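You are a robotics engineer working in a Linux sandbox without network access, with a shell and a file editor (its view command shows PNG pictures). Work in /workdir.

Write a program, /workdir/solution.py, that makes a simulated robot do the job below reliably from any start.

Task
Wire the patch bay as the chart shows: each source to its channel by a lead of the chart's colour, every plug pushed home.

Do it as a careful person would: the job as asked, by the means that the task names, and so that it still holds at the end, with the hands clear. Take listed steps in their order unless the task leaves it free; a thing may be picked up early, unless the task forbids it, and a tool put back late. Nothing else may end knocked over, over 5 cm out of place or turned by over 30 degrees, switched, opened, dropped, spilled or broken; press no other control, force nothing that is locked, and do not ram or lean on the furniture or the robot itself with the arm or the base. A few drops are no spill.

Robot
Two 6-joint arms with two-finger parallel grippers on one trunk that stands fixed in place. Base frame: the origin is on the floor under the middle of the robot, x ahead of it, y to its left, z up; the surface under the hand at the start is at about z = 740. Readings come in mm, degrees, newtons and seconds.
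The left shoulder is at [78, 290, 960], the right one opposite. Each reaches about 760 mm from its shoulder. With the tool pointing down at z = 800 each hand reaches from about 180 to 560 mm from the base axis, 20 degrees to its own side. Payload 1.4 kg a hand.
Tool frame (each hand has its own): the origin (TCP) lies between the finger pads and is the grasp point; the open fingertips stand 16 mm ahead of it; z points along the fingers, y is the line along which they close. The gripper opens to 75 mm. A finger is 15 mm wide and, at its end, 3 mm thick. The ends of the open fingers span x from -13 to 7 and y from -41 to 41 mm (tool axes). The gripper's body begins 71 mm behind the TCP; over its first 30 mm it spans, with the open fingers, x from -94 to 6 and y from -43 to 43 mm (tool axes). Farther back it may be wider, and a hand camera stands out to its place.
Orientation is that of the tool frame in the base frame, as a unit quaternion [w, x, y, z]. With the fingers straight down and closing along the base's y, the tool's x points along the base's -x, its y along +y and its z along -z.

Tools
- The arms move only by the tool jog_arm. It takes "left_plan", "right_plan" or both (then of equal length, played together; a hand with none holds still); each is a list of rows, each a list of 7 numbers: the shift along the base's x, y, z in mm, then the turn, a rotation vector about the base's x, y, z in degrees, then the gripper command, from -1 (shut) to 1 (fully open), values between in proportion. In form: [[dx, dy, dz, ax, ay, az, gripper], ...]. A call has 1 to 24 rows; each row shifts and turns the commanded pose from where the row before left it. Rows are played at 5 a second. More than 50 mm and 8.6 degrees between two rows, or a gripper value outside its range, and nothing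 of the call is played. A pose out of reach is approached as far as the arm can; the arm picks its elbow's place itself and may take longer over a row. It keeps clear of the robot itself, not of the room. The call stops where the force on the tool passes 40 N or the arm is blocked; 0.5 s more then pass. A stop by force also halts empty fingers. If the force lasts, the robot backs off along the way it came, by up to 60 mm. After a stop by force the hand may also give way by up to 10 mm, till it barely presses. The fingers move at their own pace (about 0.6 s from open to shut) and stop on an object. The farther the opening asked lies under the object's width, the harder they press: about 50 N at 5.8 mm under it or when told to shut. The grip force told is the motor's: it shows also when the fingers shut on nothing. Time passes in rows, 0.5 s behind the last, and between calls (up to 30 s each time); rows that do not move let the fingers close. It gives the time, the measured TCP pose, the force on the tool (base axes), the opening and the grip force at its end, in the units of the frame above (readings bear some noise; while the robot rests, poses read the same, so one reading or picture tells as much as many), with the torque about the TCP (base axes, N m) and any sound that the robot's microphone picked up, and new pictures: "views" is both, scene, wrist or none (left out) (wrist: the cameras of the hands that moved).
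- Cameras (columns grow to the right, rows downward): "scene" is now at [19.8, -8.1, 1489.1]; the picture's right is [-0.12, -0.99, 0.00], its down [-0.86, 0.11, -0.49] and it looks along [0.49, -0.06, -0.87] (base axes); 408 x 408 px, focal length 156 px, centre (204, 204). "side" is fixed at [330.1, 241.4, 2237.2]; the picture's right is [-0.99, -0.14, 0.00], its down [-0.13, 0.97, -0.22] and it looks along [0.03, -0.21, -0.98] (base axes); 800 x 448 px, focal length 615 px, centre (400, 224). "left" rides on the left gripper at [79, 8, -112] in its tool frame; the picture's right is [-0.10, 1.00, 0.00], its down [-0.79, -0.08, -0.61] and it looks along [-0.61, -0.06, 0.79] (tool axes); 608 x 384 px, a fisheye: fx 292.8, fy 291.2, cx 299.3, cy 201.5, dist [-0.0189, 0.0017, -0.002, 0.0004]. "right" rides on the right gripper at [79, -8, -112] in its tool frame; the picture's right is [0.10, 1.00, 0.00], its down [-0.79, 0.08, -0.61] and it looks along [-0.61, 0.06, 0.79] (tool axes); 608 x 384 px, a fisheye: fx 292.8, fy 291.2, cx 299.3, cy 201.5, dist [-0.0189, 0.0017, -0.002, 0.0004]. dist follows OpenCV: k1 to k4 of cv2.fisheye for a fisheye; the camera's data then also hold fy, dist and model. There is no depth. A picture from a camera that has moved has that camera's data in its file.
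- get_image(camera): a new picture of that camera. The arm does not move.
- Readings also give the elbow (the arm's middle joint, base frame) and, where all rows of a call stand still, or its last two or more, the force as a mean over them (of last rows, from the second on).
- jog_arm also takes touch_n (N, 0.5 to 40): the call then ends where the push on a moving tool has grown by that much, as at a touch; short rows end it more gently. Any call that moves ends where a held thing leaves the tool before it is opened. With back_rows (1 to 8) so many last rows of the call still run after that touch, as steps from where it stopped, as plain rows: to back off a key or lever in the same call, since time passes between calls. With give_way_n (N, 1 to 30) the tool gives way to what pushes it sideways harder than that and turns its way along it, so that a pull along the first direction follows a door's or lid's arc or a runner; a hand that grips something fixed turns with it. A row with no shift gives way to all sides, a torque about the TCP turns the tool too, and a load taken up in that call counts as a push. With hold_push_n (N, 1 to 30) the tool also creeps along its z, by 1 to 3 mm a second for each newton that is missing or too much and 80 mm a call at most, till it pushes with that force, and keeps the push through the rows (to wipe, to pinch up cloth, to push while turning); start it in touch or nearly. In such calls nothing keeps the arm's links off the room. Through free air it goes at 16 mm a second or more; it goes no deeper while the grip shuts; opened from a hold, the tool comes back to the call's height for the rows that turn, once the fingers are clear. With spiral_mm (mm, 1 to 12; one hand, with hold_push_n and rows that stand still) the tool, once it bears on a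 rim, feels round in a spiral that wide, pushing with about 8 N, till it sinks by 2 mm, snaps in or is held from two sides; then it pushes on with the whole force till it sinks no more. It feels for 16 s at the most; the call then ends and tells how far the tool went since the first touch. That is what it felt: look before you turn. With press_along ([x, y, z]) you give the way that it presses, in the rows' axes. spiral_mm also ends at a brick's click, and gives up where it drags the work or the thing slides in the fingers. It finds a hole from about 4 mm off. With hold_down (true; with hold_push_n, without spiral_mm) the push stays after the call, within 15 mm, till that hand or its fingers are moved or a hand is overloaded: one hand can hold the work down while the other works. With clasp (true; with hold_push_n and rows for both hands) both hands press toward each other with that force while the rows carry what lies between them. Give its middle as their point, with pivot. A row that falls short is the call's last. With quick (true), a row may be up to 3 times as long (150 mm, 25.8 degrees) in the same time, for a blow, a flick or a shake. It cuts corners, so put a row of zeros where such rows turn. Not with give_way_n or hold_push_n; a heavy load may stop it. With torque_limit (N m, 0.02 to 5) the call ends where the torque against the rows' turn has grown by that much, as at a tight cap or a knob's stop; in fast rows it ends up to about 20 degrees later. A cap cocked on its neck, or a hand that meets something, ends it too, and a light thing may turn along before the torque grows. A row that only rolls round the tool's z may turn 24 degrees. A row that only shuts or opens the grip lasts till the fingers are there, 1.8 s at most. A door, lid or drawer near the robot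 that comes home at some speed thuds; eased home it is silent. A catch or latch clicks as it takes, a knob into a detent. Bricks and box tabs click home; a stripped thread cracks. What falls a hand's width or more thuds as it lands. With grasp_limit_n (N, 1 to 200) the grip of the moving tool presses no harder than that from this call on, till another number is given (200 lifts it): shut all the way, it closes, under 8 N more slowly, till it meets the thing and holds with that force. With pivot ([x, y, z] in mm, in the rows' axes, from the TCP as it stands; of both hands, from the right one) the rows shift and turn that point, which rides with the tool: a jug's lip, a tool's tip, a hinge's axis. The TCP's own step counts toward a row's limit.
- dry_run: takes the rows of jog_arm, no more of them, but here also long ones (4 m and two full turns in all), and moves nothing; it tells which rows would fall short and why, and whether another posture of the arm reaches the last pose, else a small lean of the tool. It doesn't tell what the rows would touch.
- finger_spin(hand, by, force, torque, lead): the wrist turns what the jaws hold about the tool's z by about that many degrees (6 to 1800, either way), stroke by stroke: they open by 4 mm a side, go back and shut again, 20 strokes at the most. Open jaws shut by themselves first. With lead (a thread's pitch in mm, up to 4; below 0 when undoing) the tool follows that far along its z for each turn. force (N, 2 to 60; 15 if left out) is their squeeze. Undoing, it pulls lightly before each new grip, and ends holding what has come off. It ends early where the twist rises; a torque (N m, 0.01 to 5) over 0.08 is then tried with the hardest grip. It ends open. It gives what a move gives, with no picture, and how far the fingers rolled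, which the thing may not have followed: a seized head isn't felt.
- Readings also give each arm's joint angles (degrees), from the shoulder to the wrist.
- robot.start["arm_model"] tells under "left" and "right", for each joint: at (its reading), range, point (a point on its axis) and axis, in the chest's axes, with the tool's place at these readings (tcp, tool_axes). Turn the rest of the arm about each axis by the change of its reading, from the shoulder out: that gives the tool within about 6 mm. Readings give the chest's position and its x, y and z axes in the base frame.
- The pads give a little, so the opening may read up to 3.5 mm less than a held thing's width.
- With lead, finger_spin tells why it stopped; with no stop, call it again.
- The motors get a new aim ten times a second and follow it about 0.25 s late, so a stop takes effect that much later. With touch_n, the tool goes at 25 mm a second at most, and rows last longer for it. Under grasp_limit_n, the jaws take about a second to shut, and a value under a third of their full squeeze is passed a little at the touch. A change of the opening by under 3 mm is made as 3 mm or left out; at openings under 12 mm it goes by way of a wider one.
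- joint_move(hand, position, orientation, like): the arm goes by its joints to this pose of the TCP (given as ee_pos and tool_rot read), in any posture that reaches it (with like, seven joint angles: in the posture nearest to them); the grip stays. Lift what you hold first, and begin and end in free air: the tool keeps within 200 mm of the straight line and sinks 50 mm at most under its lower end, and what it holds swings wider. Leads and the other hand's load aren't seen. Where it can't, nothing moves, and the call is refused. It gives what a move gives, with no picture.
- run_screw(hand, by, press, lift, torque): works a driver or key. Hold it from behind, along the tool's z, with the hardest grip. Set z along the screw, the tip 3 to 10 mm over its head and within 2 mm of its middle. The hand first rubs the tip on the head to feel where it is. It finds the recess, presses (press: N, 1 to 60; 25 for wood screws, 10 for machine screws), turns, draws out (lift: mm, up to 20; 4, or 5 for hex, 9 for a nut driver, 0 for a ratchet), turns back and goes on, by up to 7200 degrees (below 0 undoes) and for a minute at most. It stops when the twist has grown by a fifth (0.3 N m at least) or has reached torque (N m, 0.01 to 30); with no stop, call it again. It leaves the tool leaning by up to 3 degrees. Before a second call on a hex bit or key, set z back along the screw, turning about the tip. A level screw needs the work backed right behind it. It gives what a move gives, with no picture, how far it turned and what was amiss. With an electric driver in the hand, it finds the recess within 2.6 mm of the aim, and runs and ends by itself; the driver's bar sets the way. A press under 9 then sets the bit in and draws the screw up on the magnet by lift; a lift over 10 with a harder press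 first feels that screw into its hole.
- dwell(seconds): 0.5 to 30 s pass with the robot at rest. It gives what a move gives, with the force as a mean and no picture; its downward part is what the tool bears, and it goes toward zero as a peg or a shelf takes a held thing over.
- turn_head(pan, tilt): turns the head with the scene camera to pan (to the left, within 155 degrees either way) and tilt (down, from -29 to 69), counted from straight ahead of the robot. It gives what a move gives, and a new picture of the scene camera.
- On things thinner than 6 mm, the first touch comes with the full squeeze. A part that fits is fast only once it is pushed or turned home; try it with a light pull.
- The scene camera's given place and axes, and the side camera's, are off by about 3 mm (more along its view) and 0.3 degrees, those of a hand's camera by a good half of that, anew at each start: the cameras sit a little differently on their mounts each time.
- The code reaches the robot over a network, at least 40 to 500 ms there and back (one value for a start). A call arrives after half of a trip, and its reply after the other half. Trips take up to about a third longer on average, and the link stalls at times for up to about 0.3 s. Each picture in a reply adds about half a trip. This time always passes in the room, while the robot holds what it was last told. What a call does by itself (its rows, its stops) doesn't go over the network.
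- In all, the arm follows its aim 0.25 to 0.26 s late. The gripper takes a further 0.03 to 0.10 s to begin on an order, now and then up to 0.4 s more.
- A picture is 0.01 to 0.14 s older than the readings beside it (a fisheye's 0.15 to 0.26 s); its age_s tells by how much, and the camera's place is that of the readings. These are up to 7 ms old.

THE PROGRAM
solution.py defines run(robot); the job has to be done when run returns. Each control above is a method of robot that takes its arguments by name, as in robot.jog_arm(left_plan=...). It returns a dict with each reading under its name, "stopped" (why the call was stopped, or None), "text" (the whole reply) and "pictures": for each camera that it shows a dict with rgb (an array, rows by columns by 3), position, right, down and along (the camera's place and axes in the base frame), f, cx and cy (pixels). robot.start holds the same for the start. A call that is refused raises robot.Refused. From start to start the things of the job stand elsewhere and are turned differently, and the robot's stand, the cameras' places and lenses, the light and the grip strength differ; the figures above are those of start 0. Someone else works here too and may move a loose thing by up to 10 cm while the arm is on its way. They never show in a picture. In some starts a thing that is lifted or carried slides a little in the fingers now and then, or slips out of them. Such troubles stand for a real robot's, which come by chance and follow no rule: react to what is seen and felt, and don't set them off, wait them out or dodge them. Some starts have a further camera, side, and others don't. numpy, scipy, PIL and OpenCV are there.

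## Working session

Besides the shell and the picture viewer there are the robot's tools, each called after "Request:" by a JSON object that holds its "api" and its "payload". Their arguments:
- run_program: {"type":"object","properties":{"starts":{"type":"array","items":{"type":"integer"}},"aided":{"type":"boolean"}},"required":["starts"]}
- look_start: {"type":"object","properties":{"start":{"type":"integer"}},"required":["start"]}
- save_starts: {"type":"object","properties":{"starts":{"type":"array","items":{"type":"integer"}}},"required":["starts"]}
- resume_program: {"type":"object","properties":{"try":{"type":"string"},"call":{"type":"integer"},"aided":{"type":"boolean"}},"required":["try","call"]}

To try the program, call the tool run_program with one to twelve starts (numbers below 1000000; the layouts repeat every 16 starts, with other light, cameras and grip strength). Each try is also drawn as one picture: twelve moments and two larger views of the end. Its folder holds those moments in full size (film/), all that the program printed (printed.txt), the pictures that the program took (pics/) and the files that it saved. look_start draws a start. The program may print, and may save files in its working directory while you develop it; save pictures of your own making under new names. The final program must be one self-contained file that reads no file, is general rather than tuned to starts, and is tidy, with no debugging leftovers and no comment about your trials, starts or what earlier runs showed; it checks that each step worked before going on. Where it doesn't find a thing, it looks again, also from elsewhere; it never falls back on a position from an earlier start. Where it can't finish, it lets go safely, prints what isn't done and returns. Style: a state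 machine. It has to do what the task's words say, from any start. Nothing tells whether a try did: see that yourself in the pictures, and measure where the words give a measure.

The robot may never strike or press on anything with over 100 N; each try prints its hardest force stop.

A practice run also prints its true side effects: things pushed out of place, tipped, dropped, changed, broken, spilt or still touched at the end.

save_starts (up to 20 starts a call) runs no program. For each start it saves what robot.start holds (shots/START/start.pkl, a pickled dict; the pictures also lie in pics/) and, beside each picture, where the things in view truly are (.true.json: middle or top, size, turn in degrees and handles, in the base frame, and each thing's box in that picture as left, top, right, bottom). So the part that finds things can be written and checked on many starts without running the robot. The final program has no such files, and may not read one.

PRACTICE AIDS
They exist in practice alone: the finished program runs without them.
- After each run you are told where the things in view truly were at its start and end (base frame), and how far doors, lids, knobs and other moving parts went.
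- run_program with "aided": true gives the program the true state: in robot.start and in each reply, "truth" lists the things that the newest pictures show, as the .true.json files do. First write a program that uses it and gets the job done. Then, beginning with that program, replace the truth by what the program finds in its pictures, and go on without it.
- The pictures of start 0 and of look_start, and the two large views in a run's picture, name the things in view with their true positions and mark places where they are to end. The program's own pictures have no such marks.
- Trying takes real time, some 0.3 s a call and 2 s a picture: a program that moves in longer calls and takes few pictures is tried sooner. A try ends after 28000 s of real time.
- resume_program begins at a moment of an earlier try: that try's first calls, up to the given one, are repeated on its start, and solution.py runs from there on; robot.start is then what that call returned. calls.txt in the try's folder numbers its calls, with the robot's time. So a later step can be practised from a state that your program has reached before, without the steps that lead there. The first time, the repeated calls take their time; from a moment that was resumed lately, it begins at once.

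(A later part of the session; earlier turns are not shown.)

```bash
cd /workdir && wc src/* && cat src/a_base.py src/b_arm.py
```

```text
   206   1051   8819 src/a_base.py
   375   2325  19862 src/b_arm.py
   125    814   6175 src/c_plug.py
   161   1183   8983 src/d_bay.py
   169   1069   8659 src/e_table.py
    51    304   2732 src/f_chart.py
   104    779   5408 src/g_grip.py
   153    990   8280 src/h_cell.py
   371   2391  19828 src/i_fitter.py
   287   2239  17573 src/j_plan.py
   392   1934  18737 src/k_job.py
  2394  15079 125056 total
import collections
import contextlib
import enum
import functools
import itertools
import re

import cv2
import numpy as np
from scipy.optimize import least_squares, linear_sum_assignment
from scipy.spatial.distance import cdist
from scipy.spatial.transform import Rotation

# ---------------------------------------------------------------------------
# Sizes of the things, in mm
# ---------------------------------------------------------------------------

TABLE_Z = 740.0
COLUMNS = 9
JACK_PITCH = 44.0
JACK_RING_RADIUS = 8.0
ROW_HEIGHTS = (70.0, 34.0)          # sources above, channels below
BAY_DEPTH, BAY_LENGTH, BAY_HEIGHT = 110.0, 428.0, 99.0
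# Bay frame: origin at the foot of the front's middle, x into the bay, z up.
JACKS = np.array([[0.0, (COLUMNS // 2 - column) * JACK_PITCH, height]
                  for height in ROW_HEIGHTS for column in range(COLUMNS)])

PLUG_RADIUS = 7.0
PLUG_HALF = 17.0                    # half the length of the coloured body
PIN_LENGTH = 30.0
BOOT_LENGTH = 12.0
BOOT_RADII = (4.0, 2.8)
CORD_LENGTH = 270.0
CORD_RADIUS = 2.3
COLOURS = ("red", "blue", "yellow")

UP = np.array([0.0, 0.0, 1.0])
NOWHERE = np.zeros((0, 3))                  # no points at all
CAMERA = np.array([79.0, 0.0, -112.0])      # in the tool's frame


# ---------------------------------------------------------------------------
# Geometry
# ---------------------------------------------------------------------------

def unit(v):
    v = np.asarray(v, float)
    return v / np.maximum(np.linalg.norm(v, axis=-1, keepdims=True), 1e-9)


def turn(vector):
    """Rotation matrix of a rotation vector in degrees."""
    return cv2.Rodrigues(np.radians(np.asarray(vector, float)))[0]


def turn_vector(matrix):
    return np.degrees(Rotation.from_matrix(matrix).as_rotvec())


def heading(yaw):
    return np.array([np.cos(np.radians(yaw)), np.sin(np.radians(yaw)), 0.0])


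def yaw_of(v):
    return float(np.degrees(np.arctan2(v[1], v[0])))


def wrap(angle):
    return (angle + 180.0) % 360.0 - 180.0


def cheapest(options, default=None):
    """Of tuples that begin with a cost, the one that costs least."""
    return min(options, key=lambda option: option[0], default=default)


def attitude(yaw, tilt, roll=0.0):
    """Tool axes: fingers down, swung forward by tilt, leant right by roll, turned by yaw."""
    return turn([0, 0, yaw]) @ turn([roll, 0, 0]) @ turn([0, -tilt, 0]) @ np.diag([-1.0, 1.0, -1.0])


def angles_of(rotation):
    """The yaw, tilt and roll of an attitude."""
    yaw, roll, pitch = Rotation.from_matrix(rotation @ np.diag([-1.0, 1.0, -1.0])).as_euler("ZXY", degrees=True)
    return np.array([yaw, -pitch, roll])


class Frame:
    """A rigid pose: maps points of its own axes into those of its parent."""

    def __init__(self, origin, axes):
        self.origin, self.axes = np.array(origin, float), np.array(axes, float)

    def __call__(self, points):
        return np.asarray(points, float) @ self.axes.T + self.origin

    def __matmul__(self, other):
        return Frame(self(other.origin), self.axes @ other.axes)

    @property
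    def inverse(self):
        return Frame(-self.axes.T @ self.origin, self.axes.T)

    def nudged(self, shift, rotation=(0, 0, 0), about=None):
        """Turned about a point (the origin unless given) and shifted, both in the parent's axes."""
        about, step = self.origin if about is None else about, turn(rotation)
        return Frame(about + step @ (self.origin - about) + shift, step @ self.axes)


def sample(image, uv):
    """Bilinear samples of an image at any array of pixel positions."""
    flat = np.nan_to_num(uv.reshape(-1, 2), nan=-9.0).astype(np.float32)
    count = len(flat)
    flat = np.pad(flat, ((0, -count % 512), (0, 0))).reshape(-1, 512, 2)
    out = cv2.remap(image, flat, None, cv2.INTER_LINEAR, borderMode=cv2.BORDER_REPLICATE)
    return out.reshape((-1,) + image.shape[2:])[:count].reshape(uv.shape[:-1] + image.shape[2:])


class View:
    """A hand camera's picture and the camera's pose (axes: right, down, along)."""

    def __init__(self, picture, camera):
        self.rgb = np.asarray(picture["rgb"])
        self.focal = np.array([picture["f"], picture.get("fy", picture["f"])], float)
        self.centre = np.array([picture["cx"], picture["cy"]], float)
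        self.dist = np.array(picture["dist"], float)
        self.camera = camera
        self.layers = {}

    def placed(self, camera):
        """The same picture with another camera pose."""
        other = object.__new__(View)
        other.__dict__.update(self.__dict__, camera=camera)
        return other

    def mask_hand(self, mount, opening):
        """Note which pixels show the room: those inside the lens's circle and off the long, black fingers."""
        height, width = self.rgb.shape[:2]
        grid = np.stack(np.meshgrid(np.arange(width), np.arange(height)), -1)
        hand, half = np.zeros((height, width), np.uint8), opening / 2
        fingers = ((9, half + 7, 20), (-9, half + 7, 20), (9, half + 34, -45), (-94, half + 34, -50))
        for part in (fingers, ((9, 54, -52), (9, 60, -110), (-94, 54, -52))):
            corners = self.placed(mount).project([(x, side * y, z) for side in (-1, 1) for x, y, z in part])
            cv2.fillConvexPoly(hand, cv2.convexHull(np.round(corners).astype(np.int32)), 1)
        shade = cv2.morphologyEx(cv2.blur(self.rgb.max(-1), (3, 3)), cv2.MORPH_CLOSE, np.ones((41, 1)))
        dark = hand * (shade < 1.5 * np.percentile(shade[hand > 0], 40) + 18)
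        lens = np.linalg.norm((grid - self.centre) / self.focal, axis=-1) < 1.02
        self.layers["clear"] = np.float32(lens & (cv2.dilate(dark, np.ones((5, 3))) == 0))

    def _stretch(self, theta):
        t, k = theta * theta, self.dist
        return 1 + t * (k[0] + t * (k[1] + t * (k[2] + t * k[3])))

    def project(self, points):
        local = (np.asarray(points, float) - self.camera.origin) @ self.camera.axes
        radius = np.maximum(np.hypot(local[..., 0], local[..., 1]), 1e-9)
        theta = np.minimum(np.arctan2(radius, local[..., 2]), 1.7)
        return self.centre + self.focal * local[..., :2] * (theta * self._stretch(theta) / radius)[..., None]

    def rays(self, uv):
        xy = (np.asarray(uv, float) - self.centre) / self.focal
        bent = np.maximum(np.linalg.norm(xy, axis=-1), 1e-9)
        theta = bent
        for _ in range(5):
            theta = bent / self._stretch(theta)
        local = np.concatenate([xy * (np.sin(theta) / bent)[..., None], np.cos(theta)[..., None]], -1)
        return local @ self.camera.axes.T

    def shows(self, uv, margin=3):
        """Which pixel positions lie in the picture and inside the lens's circle."""
        height, width = self.rgb.shape[:2]
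        return ((uv[..., 0] > margin) & (uv[..., 0] < width - 1 - margin)
                & (uv[..., 1] > margin) & (uv[..., 1] < height - 1 - margin)
                & (np.linalg.norm((uv - self.centre) / self.focal, axis=-1) < 1.02))

    def clear(self, uv):
        """Which pixel positions show the room rather than the gripper."""
        return self.shows(uv) & (sample(self.layers["clear"], uv) > 0.99)

    def layer(self, name):
        """Brightness, how strongly each pixel has one of the leads' colours, or whether it lies at any of them."""
        if name not in self.layers:
            smooth = cv2.GaussianBlur(self.rgb.astype(np.float32), (0, 0), 0.6)
            r, g, b = cv2.split(smooth)
            self.layers.update(
                grey=(r + g + b) / 3,
                red=(r - np.maximum(g, b)) / (r + g + 24),
                blue=(b - r) / (b + r + 24),
                yellow=(g - b) / (g + b + 24) - 1.5 * np.maximum((r - g) / (r + g + 24) - 0.2, 0))
            strongest = np.max([self.layers[colour] for colour in COLOURS], 0)
            self.layers["coloured"] = cv2.dilate(np.float32(strongest > 0.22), np.ones((5, 5)))
        return self.layers[name]

    def open_to(self, colour, uv):
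        """Which pixel positions keep off the leads of the other colours, which may hide a plug."""
        if "other than " + colour not in self.layers:
            others = np.max([self.layer(other) for other in COLOURS if other != colour], 0)
            self.layers["other than " + colour] = cv2.dilate(np.float32(others > 0.38), np.ones((7, 7)))
        return sample(self.layers["other than " + colour], uv) < 0.5

    def chroma(self, colour):
        """A colour difference that is zero for greys; unlike a ratio, it keeps edges where they are."""
        if "chroma " + colour not in self.layers:
            r, g, b = cv2.split(cv2.GaussianBlur(self.rgb.astype(np.float32), (0, 0), 0.6))
            self.layers.update({"chroma red": r - g, "chroma blue": b - r, "chroma yellow": g - b})
        return self.layers["chroma " + colour]


# ---------------------------------------------------------------------------
# Arms
# ---------------------------------------------------------------------------

class Setback(Exception):
    """A step did not work; the job looks again and plans anew."""


class Snag(Setback):
    """A hand has caught a cord that holds it back."""


class Chain:
    """An arm's kinematics, from the model that the robot gives."""

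    USED = [0, 1, 3, 4, 5, 6]       # of the seven angles in a reading, one never moves

    def __init__(self, start, hand):
        model = start["arm_model"][hand]
        chest = Frame(start["chest position"], np.array(start["chest axes"], float).T)
        self.zero = np.array(model["at"], float)[self.USED]
        self.low, self.high = np.array(model["range"], float)[self.USED].T
        self.points = chest(model["point"])[self.USED]
        self.hinges = unit(np.array(model["axis"], float)[self.USED] @ chest.axes.T)
        u, _, v = np.linalg.svd(chest.axes @ np.array(model["tool_axes"], float).T)
        self.tool = Frame(chest(model["tcp"]), u @ v)

    def links(self, joints):
        """The tool's pose, and each joint's point and axis."""
        rotation, shift = np.eye(3), np.zeros(3)
        points, hinges = np.empty((6, 3)), np.empty((6, 3))
        for i in range(6):
            points[i], hinges[i] = rotation @ self.points[i] + shift, rotation @ self.hinges[i]
            step = turn(hinges[i] * (joints[i] - self.zero[i]))
            rotation, shift = step @ rotation, step @ (shift - points[i]) + points[i]
        return Frame(shift, rotation) @ self.tool, points, hinges

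    def pose(self, joints):
        return self.links(joints)[0]

    def jacobian(self, joints, point=None):
        """Shift of a point on the tool (mm) and turn of the tool (degrees) per degree of each joint."""
        tool, points, hinges = self.links(joints)
        lever = (tool.origin if point is None else point) - points
        return np.vstack([np.radians(np.cross(hinges, lever).T), hinges.T])

    def solve(self, pose):
        """Joint angles, elbow up, for a tool pose; None if it is too far. Limits are not checked.

        The first joint swings the arm's plane, the next three bend in it, and the last two meet
        in the wrist, so the angles follow in closed form.
        """
        def swing(hinge, a, b):
            return np.degrees(np.arctan2(hinge @ np.cross(a, b), a @ b - (a @ hinge) * (b @ hinge)))

        p, h, change = self.points, self.hinges, pose @ self.tool.inverse
        wrist = p[5] + h[5] * ((p[4] - p[5]) @ h[5])
        goal = change(wrist)
        first = swing(h[0], wrist - p[0], goal - p[0])
        back = turn(-first * h[0])
        rotation, goal = back @ change.axes, back @ (goal - p[0]) + p[0]
        last = rotation @ h[5]
        if abs(last @ h[1]) > 0.9995:
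            return None
        sideways = unit(np.cross(last, h[1])) * np.sign(np.cross(h[5], h[1]) @ h[4])
        pitch = swing(h[1], h[4], sideways)
        level = turn(pitch * h[1])
        fifth = swing(h[4], h[5], level.T @ last)
        sixth = swing(h[5], h[4], (level @ turn(fifth * h[4])).T @ rotation @ h[4])
        upper, fore, reach = (v - h[1] * (v @ h[1]) for v in (
            p[2] - p[1], p[3] - p[2], goal - level @ (wrist - p[3]) - p[1]))
        cosine = (reach @ reach - upper @ upper - fore @ fore) / (2 * np.linalg.norm(upper) * np.linalg.norm(fore))
        if abs(cosine) > 1:
            return None
        bend = swing(h[1], upper, fore)
        third = np.sign(bend) * np.degrees(np.arccos(cosine)) - bend
        second = swing(h[1], upper + turn(third * h[1]) @ fore, reach)
        senses = np.sign(h[1:4] @ h[1])
        return wrap(self.zero + [first, *(senses * [second, third, pitch - second - third]), fifth, sixth])

    def polish(self, joints, pose):
        """Joint angles that meet a pose exactly, from angles that nearly do."""
        for _ in range(2):
            tool = self.pose(joints)
            error = np.concatenate([pose.origin - tool.origin, turn_vector(pose.axes @ tool.axes.T)])
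            joints = joints + np.linalg.lstsq(self.jacobian(joints), error, rcond=1e-4)[0]
        return joints


def gap(a, b):
    """Distance (mm) and angle (degrees) between two poses."""
    return np.linalg.norm(b.origin - a.origin), np.linalg.norm(turn_vector(b.axes @ a.axes.T))


class Arm:
    """One soft arm, steered in joint angles so that friction, backlash and give can be made up for."""

    STIFFNESS = np.array([80.0, 80.0, 80.0, 10.0, 10.0, 10.0])      # N m per radian
    FRICTION = np.array([0.48, 1.1, 0.88, 0.8, 0.64, 0.54])         # degrees that a moving joint lags
    BACKLASH = np.array([0.15, 0.1, 0.05, 0.55, 0.6, 1.4])          # degrees that a link trails its motor
    MARGINS = np.array([[4.0, 4.0, 30.0, 4.0, 6.0, 4.0],            # degrees kept from the joints' lower limits
                        [4.0, 4.0, 10.0, 4.0, 6.0, 4.0]])           # and from their upper ones
    LAST_ROOM = -2.5                                                # how far corrections may eat into them
    CORD_REACH = 220.0                                              # a caught cord is taut before a hand has gone so far
    MOST_LAG = (176.0, 34.0)                                        # a little more counts as a blocked arm
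    GIRTHS = np.repeat([68.0, 68.0, 52.0, 40.0, 52.0], 6)           # room that the robot keeps round the skeleton

    def __init__(self, robot, hand):
        self.robot, self.hand, self.side = robot, hand, 1 if hand == "left" else -1
        self.fellow = None          # the other arm
        self.chain = Chain(robot.start, hand)
        self.offsets = np.zeros(6)
        self.lags = np.array([-self.FRICTION, self.FRICTION])
        self.aim = self.reading = self.chain.polish(self.chain.zero, self.read_pose(robot.start))
        self.cut_short = False      # whether a call has ended early since the aim was last told outright
        self.sense = np.zeros(6)
        self.force = 0.0
        self.trail = []             # the aims since the fingers were down among the cords, while one may hang on them
        self.opening = self.width = robot.start[hand + "_grip_width"]
        self.mount = None
        self.view = None
        self.gripped = None         # where a plug was meant to sit in the fingers, in the tool's frame
        self.held = None            # where it was last seen to sit

    # -- where the arm is

    def read_pose(self, reply):
        w, x, y, z = reply[self.hand + "_tool_rot"]
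        return Frame(reply[self.hand + "_ee_pos"], Rotation.from_quat([x, y, z, w]).as_matrix())

    @property
    def joints(self):
        """The best guess of the true joint angles."""
        return self.reading + self.offsets - self.BACKLASH * np.tanh((self.aim - self.reading) / 0.3)

    @property
    def pose(self):
        return self.chain.pose(self.joints)

    def room(self, pose):
        """Degrees that all joints have to spare in a pose; below zero if it lies beyond the arm.

        Each 2 mm between the hand's camera and the robot's own stand count as a degree.
        """
        joints = self.chain.solve(pose)
        if joints is None:
            return -90.0
        joints, (x, _, z) = joints - self.offsets, pose(CAMERA)
        spare = np.array([joints - self.chain.low, self.chain.high - joints]) - self.MARGINS
        return float(min(spare.min(), (x - np.interp(z, (880, 910), (202, 158))) / 2))

    def solve(self, pose, spare=0.0):
        """True joint angles for a pose, or None if it lies beyond the arm."""
        return self.chain.polish(self.chain.solve(pose), pose) if self.room(pose) > spare else None

    def nearest(self, pose):
        """True joint angles that come as close to a pose as the arm can."""
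        def miss(joints):
            tool = self.chain.pose(joints)
            return np.concatenate([tool.origin - pose.origin, 2 * turn_vector(tool.axes @ pose.axes.T)])

        low, high = [self.chain.low, self.chain.high] + self.offsets + [[1], [-1]] * (self.MARGINS + self.LAST_ROOM)
        return least_squares(miss, self.joints, bounds=(np.minimum(low, self.joints - 0.1), np.maximum(high, self.joints + 0.1))).x

    @property
    def strained(self):
        """Whether something pulls on the hand; the soft wrist tells of a sideways pull sooner than the force does."""
        return self.force > 12.5 or self.force > 6 and abs(self.aim - self.reading)[4] > 5.5

    @property
    def adrift(self):
        """Whether the robot's commanded pose may differ from the reckoned aim."""
        return self.cut_short or np.any(np.abs(self.aim - self.reading) > 3.5 * self.FRICTION)

    def radial(self, point):
        """The yaw in which the arm reaches a point without turning its wrist."""
        return yaw_of(point - self.chain.points[0])

    def skeleton(self, joints):
        """Points along the forearm, the hand and the camera's bracket."""
        pose, (_, _, elbow, pitch, _, wrist), _ = self.chain.links(joints)
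        palm = pose([-30, 0, -60])
        ends = ((elbow, pitch), (pitch, wrist), (wrist, palm), (palm, pose.origin), (wrist, pose(CAMERA)))
        return np.vstack([np.linspace(a, b, 6) for a, b in ends])

    def distance(self, joints, others):
        """How much room is left between this arm and its fellow."""
        return (cdist(self.skeleton(joints), self.fellow.skeleton(others)) - np.add.outer(self.GIRTHS, self.GIRTHS)).min()

    def give(self, joints, force, point=None):
        """Degrees by which the motors must aim past the joints to bear with a pure force on a point of the tool."""
        return np.degrees(np.degrees(self.chain.jacobian(joints, point)[:3]).T @ force / 1000 / self.STIFFNESS)

    def way(self, direction):
        """Degrees of each joint per mm of straight travel."""
        return np.linalg.solve(self.chain.jacobian(self.joints), np.concatenate([unit(direction), np.zeros(3)]))

    # -- talking to the robot

    def take(self, reply):
        """Note what a reply tells of this arm. After a stop, both arms aim at where they are."""
        read = self.read_pose(reply)
        self.reading = self.chain.polish(np.array(reply[self.hand + "_joint angles"], float)[Chain.USED], read)
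        self.width = reply[self.hand + "_grip_width"]
        self.force = np.linalg.norm(reply[self.hand + "_wrist_force"])
        if reply["stopped"]:
            self.aim, self.cut_short = self.reading, True
        picture = reply["pictures"].get(self.hand)
        if picture is not None:
            if self.mount is None:
                u, _, v = np.linalg.svd(np.array([picture[k] for k in ("right", "down", "along")], float).T)
                self.mount = read.inverse @ Frame(picture["position"], u @ v)
            self.view = View(picture, self.pose @ self.mount)
            self.view.mask_hand(self.mount, self.width)

    def send(self, aims, look):
        """Play one call, with a row for each aim."""
        aims = [self.aim] + aims
        poses, grip = [self.chain.pose(aim) for aim in aims], float(np.clip(self.opening / 37.5 - 1, -1, 1))
        rows = [[*np.round([*(b.origin - a.origin), *turn_vector(b.axes @ a.axes.T)], 6).tolist(), grip]
                for a, b in zip(poses, poses[1:])]
        reply = self.robot.jog_arm(**{self.hand + "_plan": rows}, **({"views": "wrist"} if look else {}))
        self.aim = aims[-1]
        short = re.search(r"out of reach.*\(row (\d+): ([^;]*); short by ([\d.]+) mm", reply["text"])
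        if short:
            row = int(short[1])
            missing = min(float(short[3]) / (gap(poses[row - 1], poses[row])[0] + 1e-6), 1)
            self.aim, self.cut_short = aims[row] + missing * (aims[row - 1] - aims[row]), True
        self.take(reply)
        self.fellow.take(reply)
        if short and not reply["stopped"] and not np.any(np.array(rows)[:, :6]):        # it has only given up a strain
            self.aim = self.chain.polish(self.aim, Frame(poses[-1].origin, self.chain.pose(self.reading).axes))
        elif reply["stopped"] or short:
            raise Setback(f"the {self.hand} arm: {reply['stopped'] or short[2]}")

    def play(self, aims, rest=1, look=False, opening=None):
        """Send the motors through these aims, one a row, and wait `rest` rows."""
        if opening is not None:
            self.opening = opening
        rows = [self.aim]
        for aim in aims:
            distance, angle = gap(self.chain.pose(rows[-1]), self.chain.pose(aim))
            rows += list(np.linspace(rows[-1], aim, int(max(distance / 44, angle / 7.5)) + 2)[1:])
        rows = rows[1:] + rows[-1:] * (rest + look)
        calls = -(-len(rows) // 24)
        for call in range(calls):
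            self.send(rows[call * len(rows) // calls:(call + 1) * len(rows) // calls], look and call == calls - 1)

    def restate_aim(self):
        """In free air, tell the robot the aim outright if it is in doubt; rows only ever add to the last one."""
        if self.adrift:
            pose = self.chain.pose(self.aim)
            with contextlib.suppress(self.robot.Refused):
                reply = self.robot.joint_move(hand=self.hand, position=pose.origin.tolist(), like=np.insert(self.aim, 2, 0).tolist(),
                                              orientation=np.roll(Rotation.from_matrix(pose.axes).as_quat(), 1).tolist())
                self.cut_short = False
                self.take(reply)
                self.fellow.take(reply)

    def grip(self, opening, look=False):
        self.play([], rest=4, look=look, opening=opening)

    # -- moving

    def paced(self, path, speed):
        """Joint angles along a path, one set a row, easing in and out."""
        poses = [self.chain.pose(joints) for joints in path]
        costs = [max(distance / speed, angle / min(7.0, speed / 4), np.abs(b - a).max() / 9)
                 for (distance, angle), a, b in zip(map(gap, poses, poses[1:]), path, path[1:])]
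        marks = np.concatenate([[0], np.cumsum(costs)])
        count = int(np.ceil(marks[-1])) + 2
        paces = np.minimum(np.minimum(np.arange(1, count + 1) / 2, (np.arange(count, 0, -1) / 3) ** 1.5), 1)
        stations = np.cumsum(paces) / paces.sum() * marks[-1]
        return np.array([np.interp(stations, marks, column) for column in np.transpose(path)]).T

    def aims_for(self, targets):
        """Motor aims that bring the links to these true angles against friction and backlash."""
        aims, here = [], self.joints
        for target in targets:
            moving = np.abs(target - here) > 0.04
            self.sense = np.where(moving, np.sign(target - here), self.sense)
            here = np.where(moving, target, here)
            lag = np.where(self.sense > 0, self.lags[1], self.lags[0]) * np.abs(self.sense)
            aims.append(target - self.offsets + self.sense * self.BACKLASH + lag)
        return aims

    def line(self, start, end):
        """Joint angles along a straight line, leaving out what is beyond reach on the way."""
        first, last = angles_of(start.axes), angles_of(end.axes)
        count = int(max(np.linalg.norm(end.origin - start.origin) / 25, np.abs(last - first).max() / 8)) + 1
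        poses = [Frame(start.origin + share * (end.origin - start.origin), attitude(*(first + share * (last - first))))
                 for share in np.linspace(0, 1, count + 1)[1:]]
        return [self.solve(pose, self.LAST_ROOM) for pose in poses if self.room(pose) > self.LAST_ROOM]

    def feel_way(self, aims, **options):
        """Play aims; if the hand is then held back, take it back along its trail."""
        self.play(aims, **options)
        self.trail += aims
        if self.strained:
            self.play([])
        if self.strained:
            trail, self.trail = self.trail, self.trail[:1]
            self.play(trail[::-1])
            raise Snag(f"the {self.hand} hand has caught a cord")
        if gap(self.chain.pose(self.trail[0]), self.chain.pose(self.aim))[0] > self.CORD_REACH:
            self.trail = []

    def follow(self, *poses, speed=40.0, **options):
        """Go in straight lines through poses, as far as they are within reach; in short steps while a cord may catch."""
        path = [self.joints] * 2
        for start, end in zip((self.pose,) + poses, poses):
            path += self.line(start, end)
        if self.room(poses[-1]) <= self.LAST_ROOM:
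            path.append(self.nearest(poses[-1]))
        aims = self.aims_for(self.paced(path, speed))
        while self.trail:
            places = np.array([self.chain.pose(aim).origin for aim in [self.aim] + aims])
            count = max(np.sum(np.cumsum(np.linalg.norm(np.diff(places, axis=0), axis=1)) < 62), 1)
            if count >= len(aims) - 1:
                return self.feel_way(aims, **options)
            self.feel_way(aims[:count], rest=0)
            aims = aims[count:]
        self.play(aims, **options)

    def move(self, *poses, **options):
        """Follow poses to the last one, which has to be within reach."""
        if self.room(poses[-1]) < self.LAST_ROOM:
            raise Setback(f"the {self.hand} arm can't reach {np.round(poses[-1].origin)}")
        self.follow(*poses, **options)

    def settle(self, pose, direction, run=8.0, **options):
        """Come to a pose exactly, by a run-up in which every joint already turns as it will next."""
        target, self.trail = self.solve(pose, self.LAST_ROOM), []
        if target is None:
            raise Setback(f"the {self.hand} arm can't reach {np.round(pose.origin)}")
        way = np.linalg.solve(self.chain.jacobian(target), np.concatenate([unit(direction), np.zeros(3)]))
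        sense = np.where(way < 0, -1.0, 1.0)
        back = target - run * way - sense * (0.1 + 0.3 * self.FRICTION + 0.3 * self.BACKLASH)
        there = list(self.paced([self.joints, back], 25.0)[1:])
        ahead = [back + share * (target - back) for share in (0.0, 0.35, 0.65, 0.85, 0.95, 1.0)]
        self.play(self.aims_for(there + ahead), **options)
        self.lags[(sense > 0).astype(int), np.arange(6)] = sense * np.clip(sense * (self.aim - self.reading), 0, 2.5 * self.FRICTION)

    def bounded(self, give):
        """As much of a give as the robot allows."""
        here = self.chain.pose(self.reading)
        for share in 0.985 ** np.arange(90):
            aim = self.reading + share * give
            if (np.all(np.array(gap(here, self.chain.pose(aim))) < self.MOST_LAG)
                    and np.all((aim > self.chain.low + 2) & (aim < self.chain.high - 2))):
                break
        return share * give

    def press(self, force, point, advance=0.0, wiggle=0.0, rows=4, **options):
        """Bear with a pure force on a point of the tool, expecting it to yield by `advance` mm.

        With a wiggle, the tool then circles about that point by so many degrees, which frees a canted pin.
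        """
        way = self.way(force)
        give = self.bounded(self.give(self.joints, force, point) + advance * way + np.where(way > 0, self.lags[1], self.lags[0]))
        aims = list(np.linspace(self.aim, self.reading + give, rows + 1)[1:])
        if wiggle:
            across = unit(np.cross(UP, force))
            turns = np.hstack([np.zeros((2, 3)), wiggle * np.array([across, np.cross(unit(force), across)])])
            swings = np.linalg.solve(self.chain.jacobian(self.joints, point), turns.T)
            aims += [self.reading + self.bounded(give + size * swings @ heading(45 * row)[:2])
                     for row, size in enumerate([0.5] + [1] * 8 + [0.5, 0])]
        self.play(aims, **options)

    def relax(self, **options):
        """Stop bearing on anything."""
        for rows in (5, 1):
            self.play(np.linspace(self.aim, self.reading, rows + 1)[1:], **(options if rows == 1 else {"rest": 0}))
```

```bash
cd /workdir && cat src/i_fitter.py
```

```text
# ---------------------------------------------------------------------------
# Handling the leads
# ---------------------------------------------------------------------------

# How an arm stands to a jack: its roll about the plug, and the jacks that must be empty for that.
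Stance = collections.namedtuple("Stance", "cost arm jack roll empty")


class Fitter(Cell):
    """Picks plugs up, carries and lays their leads, and pushes them into the jacks."""

    LANE = -125.0                   # bay x along which leads are carried and laid
    HOME_DEPTH = 28.0               # a pin that shows less deep than this isn't home
    SURE_DEPTH = 29.2               # and one that shows deeper than this is
    PUSHES = ((16.0, 2.5), (21.0, 2.5), (24.0, 3.5), (26.0, 1.5), (28.0, 2.5))      # force and wiggle
    PULLS = (8.0, 12.0, 16.0, 20.0, 24.0, 28.0, 32.0)
    HOLD_FORCE = 28.0
    NUDGES = ((0, 0.5), (0, 2.2), (0, -1), (2.2, 0.5), (-2.2, 0.5), (0, -2.5))      # aims at a jack: leftward and up

    def __init__(self, robot):
        super().__init__(robot)
        self.seen_bay = self.bay    # as the working hand's last picture shows it
        self.holder = None          # the arm that is at the bay's top
        self.depths = {}            # how deep each plug was last seen in its jack

    # -- picking up and putting down

    @staticmethod
    def hover(pose):
        return pose.nudged(45 * UP + 10 * np.cross(pose.axes[:, 1], UP))

    @staticmethod
    def see_lying(arm, plug, raised, reach, failures):
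        """From over it, find a plug within reach of where it is thought to lie; else propped on its tip; else further off.

        The more often it has failed, the poorer a fit will do; the fingers then tell whether it was right.
        """
        fits, flat = [], max(2.0 * raised, plug.centre[2] - TABLE_Z - PLUG_RADIUS)
        for lift, dip, width, heights, spread, least in (
                (flat, 0.0, 1, (0,), (14, 14, 3.2, 14, 4.5) if flat > 1 else (14, 14, 1.2, 14, 1.5), 0.55),
                (10.0, 0.33, 1, (0,), (14, 14, 3.2, 14, 4.5), 0.7),
                (8.0, 0.0, 2, (-8, 0, 8, 16), (28, 28, 8, 28, 4.5), 0.6)):
            shifts = np.arange(-reach * width, reach * width + 1, 1.5)
            guess = Plug(plug.colour, [*plug.centre[:2], TABLE_Z + PLUG_RADIUS + lift], heading(plug.yaw) - dip * UP)
            found = fit_plug(arm.view, guess, np.cross(UP, guess.axis), spread,
                             (shifts[::2], shifts, heights, range(-14 * width, 14 * width + 1, 7), (0,)))
            fits.append((least - found.quality, found))
            if found.quality > least:
                break
        lacking, found = cheapest(fits)
        if lacking > 0.08 * min(failures, 3):
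            raise Setback(f"the {plug.colour} plug isn't where it was")
        return found

    @staticmethod
    def shut_at(arm, pose, grip):
        """Come down to a pose with the fingers' ends on the table, and shut them."""
        above = pose.nudged(15 * UP)
        for _ in range(2):
            arm.settle(above, -UP, run=10, rest=0)
            if np.linalg.norm((arm.pose.origin - above.origin)[:2]) < 4:
                break
        arm.move(pose.nudged(-2 * UP), speed=12, rest=0)
        arm.press(-2.0 * UP, arm.pose([7, 0, 16]), rows=2, rest=0)
        arm.grip(0.0, look=True)
        if grip.askew and arm.width > 13.2:
            arm.grip(arm.width + 8)
            arm.grip(0.0, look=True)
        if not 10.0 < arm.width < 14.5:
            arm.grip(grip.opening)
            raise Setback("the fingers didn't close on the plug alone")

    def pick(self, arm, plug, grip):
        """Take a plug from the table, anew if it sits too far forward or back in the fingers, and lift it a little."""
        pose, arm.gripped = grip.on(plug), grip.held(plug.colour)
        forward = pose.axes @ arm.gripped.axis
        pose = pose.nudged(2 * forward)
        for allowed in (5.5, 7.0, np.inf):
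            self.shut_at(arm, pose, grip)
            found = self.fit_held(arm)
            slid = (found.centre - arm.gripped.centre) @ arm.gripped.axis
            if found.quality < 0.5 or abs(slid) < allowed or arm.room(pose.nudged(slid * forward)) < arm.LAST_ROOM + 1:
                break
            arm.grip(grip.opening)
            arm.follow(pose.nudged(18 * UP), speed=15, rest=0)
            pose = pose.nudged(slid * forward)
        arm.held, arm.trail = arm.gripped, [arm.reading]
        arm.follow(self.hover(pose), speed=20, look=True)
        self.see_held(arm)

    @staticmethod
    def fit_held(arm):
        """The plug between the fingers in the newest picture; a fit far from the last one has to be clearly better."""
        meant, last, across = arm.gripped, arm.held or arm.gripped, np.array([0.0, 1.0, 0.0])
        axes = np.array([meant.axis, across, np.cross(meant.axis, across)])
        as_before = np.concatenate([axes @ (last.centre - meant.centre), np.degrees(axes[1:] @ last.axis)])[:, None]
        anywhere = ((-6, 0, 6, 12), np.arange(-4, 5), np.arange(-7, 8), (0,), np.arange(-15, 16, 3))
        fits = [(fit_plug(arm.view.placed(arm.mount), meant, across, (3, 3, 3, 0.7, 7), search), favour)
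                for search, favour in ((as_before, 0.12 * (last is not meant)), (anywhere, 0.0))]
        return max(fits, key=lambda fit: fit[0].quality + fit[1] - 2.6 * (fit[0].axis @ axes[2]) ** 2)[0]

    def see_held(self, arm):
        """Find the plug between the fingers in the newest picture."""
        found = self.fit_held(arm)
        if arm.width < 9 or found.quality < 0.33:
            raise Setback(f"the {found.colour} plug doesn't show between the fingers")
        arm.held = found

    def put_down(self, arm, spot):
        """Set the held plug on the table, leaning back no further than the gripper's body allows, and let go."""
        pose, arm.trail = pose_for(arm.held, spot), []
        pose = pose.nudged(0, max(angles_of(pose.axes)[1] - MOST_TILT, 0) * pose.axes[:, 1], spot.centre)
        arm.move(pose.nudged(25 * UP), pose.nudged(-3 * UP), speed=15, rest=0)
        arm.held, arm.trail = None, [arm.reading]
        arm.play([arm.reading], rest=0)
        arm.grip(26.0)
        arm.follow(pose.nudged(45 * UP), speed=25, rest=0)

    # -- carrying

    def hanging(self, arm, held, point, height):
        """A pose in which the lead's other plug hangs with its tip at a height over a point, or None."""
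        for tilt in (55, 42, 68, 30):
            axes = attitude(arm.radial(point), tilt)
            pose = Frame(point * [1, 1, 0] + (TABLE_Z + height) * UP - hanging_tip(held, axes), axes)
            if arm.room(pose) > 0 and self.hand_clearance(pose) > 20:
                return pose
        return None

    def carry(self, arm, start, goal):
        """Lift the held lead clear of the table and take it round the bay to hang still over a point."""
        x, y, _ = self.bay.inverse(start)
        first = np.array([min(x, 20), y if x < -40 else np.sign(y) * max(abs(y), BAY_LENGTH / 2 + 80), 0])
        last = self.bay.inverse(goal)
        corners = [first]
        if abs(first[1] - last[1]) > 60:
            corners += [[min(self.LANE, first[0]), first[1], 0]] + [[self.LANE, last[1], 0]] * int(last[0] > -40)
        corners = self.bay(corners + [last])
        poses = [arm.pose.nudged(max(TABLE_Z + 130 - arm.pose.origin[2], 0) * UP)]
        for a, b in zip(corners, corners[1:]):
            for point in np.linspace(a, b, int(np.linalg.norm(b - a) / 70) + 2)[:-1]:
                poses += list(filter(None, (self.hanging(arm, arm.held, point, height) for height in (110, 80, 50, 20, -10))))[:1]
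        end = self.hanging(arm, arm.held, goal, 25)
        if end is None:
            raise Setback(f"the {arm.hand} arm can't lift the lead there")
        arm.move(*poses, end, speed=30, rest=15)

    @staticmethod
    def lay(arm, landing, *poses, **options):
        """Lower a hanging lead so that its other plug tips over into the landing; then go on through poses."""
        touching = arm.pose.nudged(-25 * UP)
        arm.move(touching, touching.nudged(-45 * landing.axis - 45 * UP), *poses, speed=18, **options)

    def bring(self, arm, end, **options):
        """Take a plug to a pose in a bow over what lies between, and clear of the plugs in their jacks."""
        x, y, z = self.bay.inverse((arm.pose.origin + end.origin) / 2)
        middle = self.bay([min(x, self.LANE + 10) if abs(y) < BAY_LENGTH / 2 + 50 else x, y, max(z, 110)])
        arm.move(Frame(middle, attitude(*(angles_of(arm.pose.axes) + angles_of(end.axes)) / 2)), end, speed=22, **options)

    # -- plugging in

    def slant(self, stance):
        """The direction in which the hand stands off from the plug, as seen along the jack."""
        return self.bay.axes @ turn([stance.roll, 0, 0]) @ UP

    def at_jack(self, held, stance, depth, bay=None):
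        """The pose in which a held plug's tip is so far in its jack."""
        return pose_for(held, jack_plug(bay or self.seen_bay, stance.jack, held.colour, depth), stance.roll)

    def over_jack(self, held, stance):
        """The pose from which the hand looks at the jack before it goes down to it."""
        offset = 60 * self.slant(stance)
        return self.at_jack(held, stance, -28, self.bay).nudged(offset + (135 - JACKS[stance.jack, 2] - offset[2]) * UP)

    def see_bay(self, arm, anew=False):
        """Find the bay in the newest picture: afresh, or close to where the last one showed it."""
        bay, count = self.panel.locate(arm.view, self.bay) if anew else self.panel.track(arm.view, self.seen_bay)
        if count < (9 if anew else 5):
            raise Setback("the bay's front doesn't show")
        self.seen_bay = bay
        if anew and count >= 14 and gap(upright(bay), self.bay)[0] > 20:
            self.bay = upright(bay)

    def tip_place(self, arm, jack):
        """Where the held plug's tip is from the jack's mouth, in the bay's axes."""
        self.see_bay(arm)
        self.see_held(arm)
        return self.seen_bay.inverse(arm.pose(arm.held.tip)) - JACKS[jack]

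    def enter(self, stance):
        """From over a jack, bring the pin into its mouth."""
        arm, jack = stance.arm, stance.jack
        self.see_bay(arm, anew=True)
        self.see_held(arm)
        arm.restate_aim()
        lower = self.at_jack(arm.held, stance, -22)
        beside = lower.nudged(60 * self.slant(stance))
        arm.move(beside.nudged((arm.pose.origin[2] - beside.origin[2]) * UP), beside, lower, speed=20, look=True)
        self.see_bay(arm)
        bias = np.zeros(3)          # by how much the arm keeps missing
        for nudge in self.NUDGES:
            offset = np.array([0, *nudge])
            for attempt in range(5):
                pose = self.at_jack(arm.held, stance, -5).nudged(self.seen_bay.axes @ (offset - bias))
                arm.settle(pose, self.seen_bay.axes[:, 0], look=True)
                miss = self.tip_place(arm, jack) - offset - [-5, 0, 0]
                askew = np.linalg.norm(np.cross(arm.pose.axes @ arm.held.axis, self.seen_bay.axes[:, 0]))
                if np.hypot(*miss[1:]) < 1.3 and abs(miss[0]) < 4 and askew < 0.04:
                    break
                if attempt:
                    bias = np.clip(bias + [0.3, 0.6, 0.6] * miss, -4, 4)
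            inward = self.seen_bay.axes[:, 0]
            arm.play([arm.aim + step * arm.way(inward) for step in np.linspace(0, 10 - miss[0], 5)[1:]], rest=0)
            arm.press(6.0 * inward, arm.pose(arm.held.tip), advance=7, look=True)
            depth, *aside = self.tip_place(arm, jack)
            if depth > 7.5 and np.hypot(*aside) < 2.5:
                self.depths[jack] = depth
                return
            arm.relax(rest=0)
        raise Setback(f"the plug didn't find {jack_name(jack)}")

    def hold_pose(self, arm, jack, beside, berth=0.0):
        """A pose in which a hand can press on the bay's top while the other pushes from the pose `beside`, or None.

        The robot keeps its arms' aims apart, so these must be clear of each other as well as the arms.
        """
        pusher, options = arm.fellow, []
        pushing = pusher.chain.solve(beside)
        give = pusher.give(pushing, 26 * self.bay.axes[:, 0])
        for y, yaw, tilt in itertools.product(np.linspace(-190, 190, 20), (-90, -65, -40), (10, 25, 40)):
            away = arm.side * (y - JACKS[jack, 1])
            if away > 0:
                options.append((abs(away - 110) / 100 + tilt / 60 + (yaw + 90) / 100, y, arm.side * yaw, tilt))
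        for _, y, yaw, tilt in sorted(options):
            axes = self.bay.axes @ attitude(yaw, tilt)
            pose = Frame(self.bay([BAY_DEPTH / 2, y, BAY_HEIGHT]) - axes @ [0, 0, 17], axes)
            if arm.room(pose) > 2 and arm.room(pose.nudged(45 * UP)) > 0:
                joints = arm.chain.solve(pose)
                pressing = joints + arm.give(joints, -self.HOLD_FORCE * UP)
                if arm.distance(joints, pushing) > 12 and all(
                        arm.distance(pressing, pushing + share * give) > berth for share in (1.0, 0.65, 0.3)):
                    return pose
        return None

    def way_off(self, arm, pose):
        """Poses by which a hand leaves the bay's top, away from the other hand."""
        return [pose.nudged(40 * UP), pose.nudged(self.bay.axes @ [-30, arm.side * 110, 90])]

    def hold_bay(self, stance, tries=0):
        """Press on the bay's top, so that it stays put while the other hand pushes; after vain tries, further from it."""
        arm, usual, berth = stance.arm.fellow, self.at_jack(USUAL_HOLD, stance, 12, self.bay), 20.0 * min(tries, 2)
        poses = (self.hold_pose(arm, stance.jack, beside, room)
                 for room in (berth, berth / 2, 0.0) for beside in (stance.arm.pose, usual))
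        pose = next(filter(None, poses), None)
        if pose is None:
            raise Setback("no hand can hold the bay")
        self.aside.discard(arm.hand)
        arm.restate_aim()
        self.holder = arm
        arm.move(*self.way_off(arm, pose)[::-1], opening=1.0)
        arm.move(pose.nudged(-5 * UP), speed=15, rest=0)
        arm.press(-self.HOLD_FORCE * UP, arm.pose([0, 0, 17]), advance=1)

    def let_go_bay(self):
        """Stop pushing and take the holding hand away; where the robot finds it too close, that hand leans aside first."""
        arm = self.holder
        for last_try in (False, False, False, True):
            try:
                arm.fellow.relax()
                break
            except Setback:
                if last_try:
                    raise
                arm.play([arm.aim + 20 * arm.way(arm.side * self.bay.axes[:, 1])], rest=0)
        arm.relax(rest=0)
        arm.move(*self.way_off(arm, arm.pose), self.rest_pose(arm), rest=0)
        self.holder = None
        self.aside.add(arm.hand)

    def seat(self, stance, tries):
        """Push the entered plug home, harder and harder, and once more when it seems to be there."""
        arm, jack, last = stance.arm, stance.jack, 0.0
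        self.hold_bay(stance, tries)
        for force, wiggle in self.PUSHES:
            if last > self.HOME_DEPTH + 2:
                force, wiggle = min(force, 22.0), 2.5
            arm.press(force * self.seen_bay.axes[:, 0], arm.pose(arm.held.tip), advance=4, wiggle=wiggle, look=True)
            self.depths[jack] = depth = self.tip_place(arm, jack)[0]
            if last > self.HOME_DEPTH and (depth < last + 1.5 or depth > PIN_LENGTH + 3):
                break
            last = depth
        self.let_go_bay()

    def shove(self, stance, tries):
        """Push a plug by the rear of its body, with the fingers loose round its boot so that they can't cant it."""
        arm, depth = stance.arm, self.depths[stance.jack]
        self.reach_for(stance, REAR_HOLD, depth)
        arm.grip(2 * BOOT_RADII[0] + 0.5)
        arm.held, start = REAR_HOLD, arm.pose
        self.hold_bay(stance, tries)
        direction = self.seen_bay.axes[:, 0] - 0.06 * self.slant(stance)
        for force in (6.0, 15.0, 20.0, 24.0 + tries):
            arm.press(force * direction, arm.pose(REAR_HOLD.boot), advance=4, wiggle=1.0 * (force > 10))
            if gap(start, arm.pose)[0] > PIN_LENGTH - depth + 32:
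                raise Setback(f"the fingers slid off the plug in {jack_name(stance.jack)}")
        self.let_go_bay()

    def pull(self, stance):
        """Draw the held plug out of its jack, pulling a little upward so that the hand stays off the table."""
        arm, inward = stance.arm, self.seen_bay.axes[:, 0]
        self.hold_bay(stance)
        start = arm.pose(arm.held.tip)
        for force in self.PULLS:
            arm.press(force * (0.45 * UP - inward), start - 15 * inward, wiggle=2.5)
            if (start - arm.pose(arm.held.tip)) @ inward > 20:
                return self.let_go_bay()
        raise Setback(f"the plug doesn't come out of {jack_name(stance.jack)}")

    def back_off(self, stance):
        """Take the held plug out of the jack's mouth and clear of the other plugs."""
        arm, back = stance.arm, -self.bay.axes[:, 0]
        way = np.clip(self.seen_bay.inverse(arm.pose(arm.held.tip))[0] + 18, 0, 45)
        arm.follow(arm.pose.nudged(way * back), arm.pose.nudged((way + 5) * back + 60 * self.slant(stance)), speed=15)

    def release(self, stance):
        """Let go of a plug in its jack and draw back to look at it."""
        arm, back, slant = stance.arm, -self.seen_bay.axes[:, 0], self.slant(stance)
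        arm.held = None
        arm.grip(21.0)
        start = arm.pose
        arm.follow(*map(start.nudged, (14 * slant + 5 * back, 45 * slant + 20 * back, 50 * slant + 25 * (back + UP))),
                   speed=20, look=True)
        if gap(start, arm.pose)[0] < 30:
            raise Setback(f"the {arm.hand} hand didn't get clear of {jack_name(stance.jack)}")

    def depth_seen(self, view, jack, colour):
        """How deep a picture shows a plug in its jack: zero if the jack is empty, None if it doesn't show."""
        bay = self.seen_bay
        if jack in self.panel.matches(view, bay, 2, 0.97)[2]:
            return 0.0
        found = fit_plug(view, jack_plug(bay, jack, colour), bay.axes[:, 1], (12, 0.7, 0.7, 1.5, 1.5),
                         (np.arange(-24, 3, 2), (0,), (0,), (0,), (0,)))
        return float(bay.inverse(found.tip)[0]) if found.quality > 0.55 else None

    def view_jack(self, stance, aside=0.0):
        """Look at a jack from over it; or with a level hand from so far to the left, else as far to the right."""
        arm, over = stance.arm, self.over_jack(USUAL_HOLD, stance)
        pose = self.over_jack(USUAL_HOLD, stance._replace(roll=0)) if aside else over
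        poses = (pose.nudged(self.bay.axes @ [-10, y, 15]) for y in (aside, -aside))
        self.travel(arm, next((pose for pose in poses if arm.room(pose) > 0), over), look=True, opening=21.0)
        self.see_bay(arm, anew=True)

    def reach_for(self, stance, held, depth):
        """Bring the open fingers down to a plug that is so far in its jack."""
        arm, slant = stance.arm, self.slant(stance)
        self.view_jack(stance)
        pose = self.at_jack(held, stance, depth)
        arm.move(pose.nudged(55 * slant), speed=20, rest=0, opening=24.0)
        arm.settle(pose.nudged(25 * slant), -slant, look=True)
        self.see_bay(arm)
        arm.settle(self.at_jack(held, stance, depth), -slant, run=15)

    def regrip(self, stance):
        """Take hold again of a plug that is in its jack."""
        arm, held = stance.arm, PLUGGING_GRIPS[0].held(self.filled[stance.jack])
        self.reach_for(stance, held, self.depths[stance.jack] - 2)
        arm.grip(0.0, look=True)
        arm.gripped = arm.held = held
        self.tip_place(arm, stance.jack)
```

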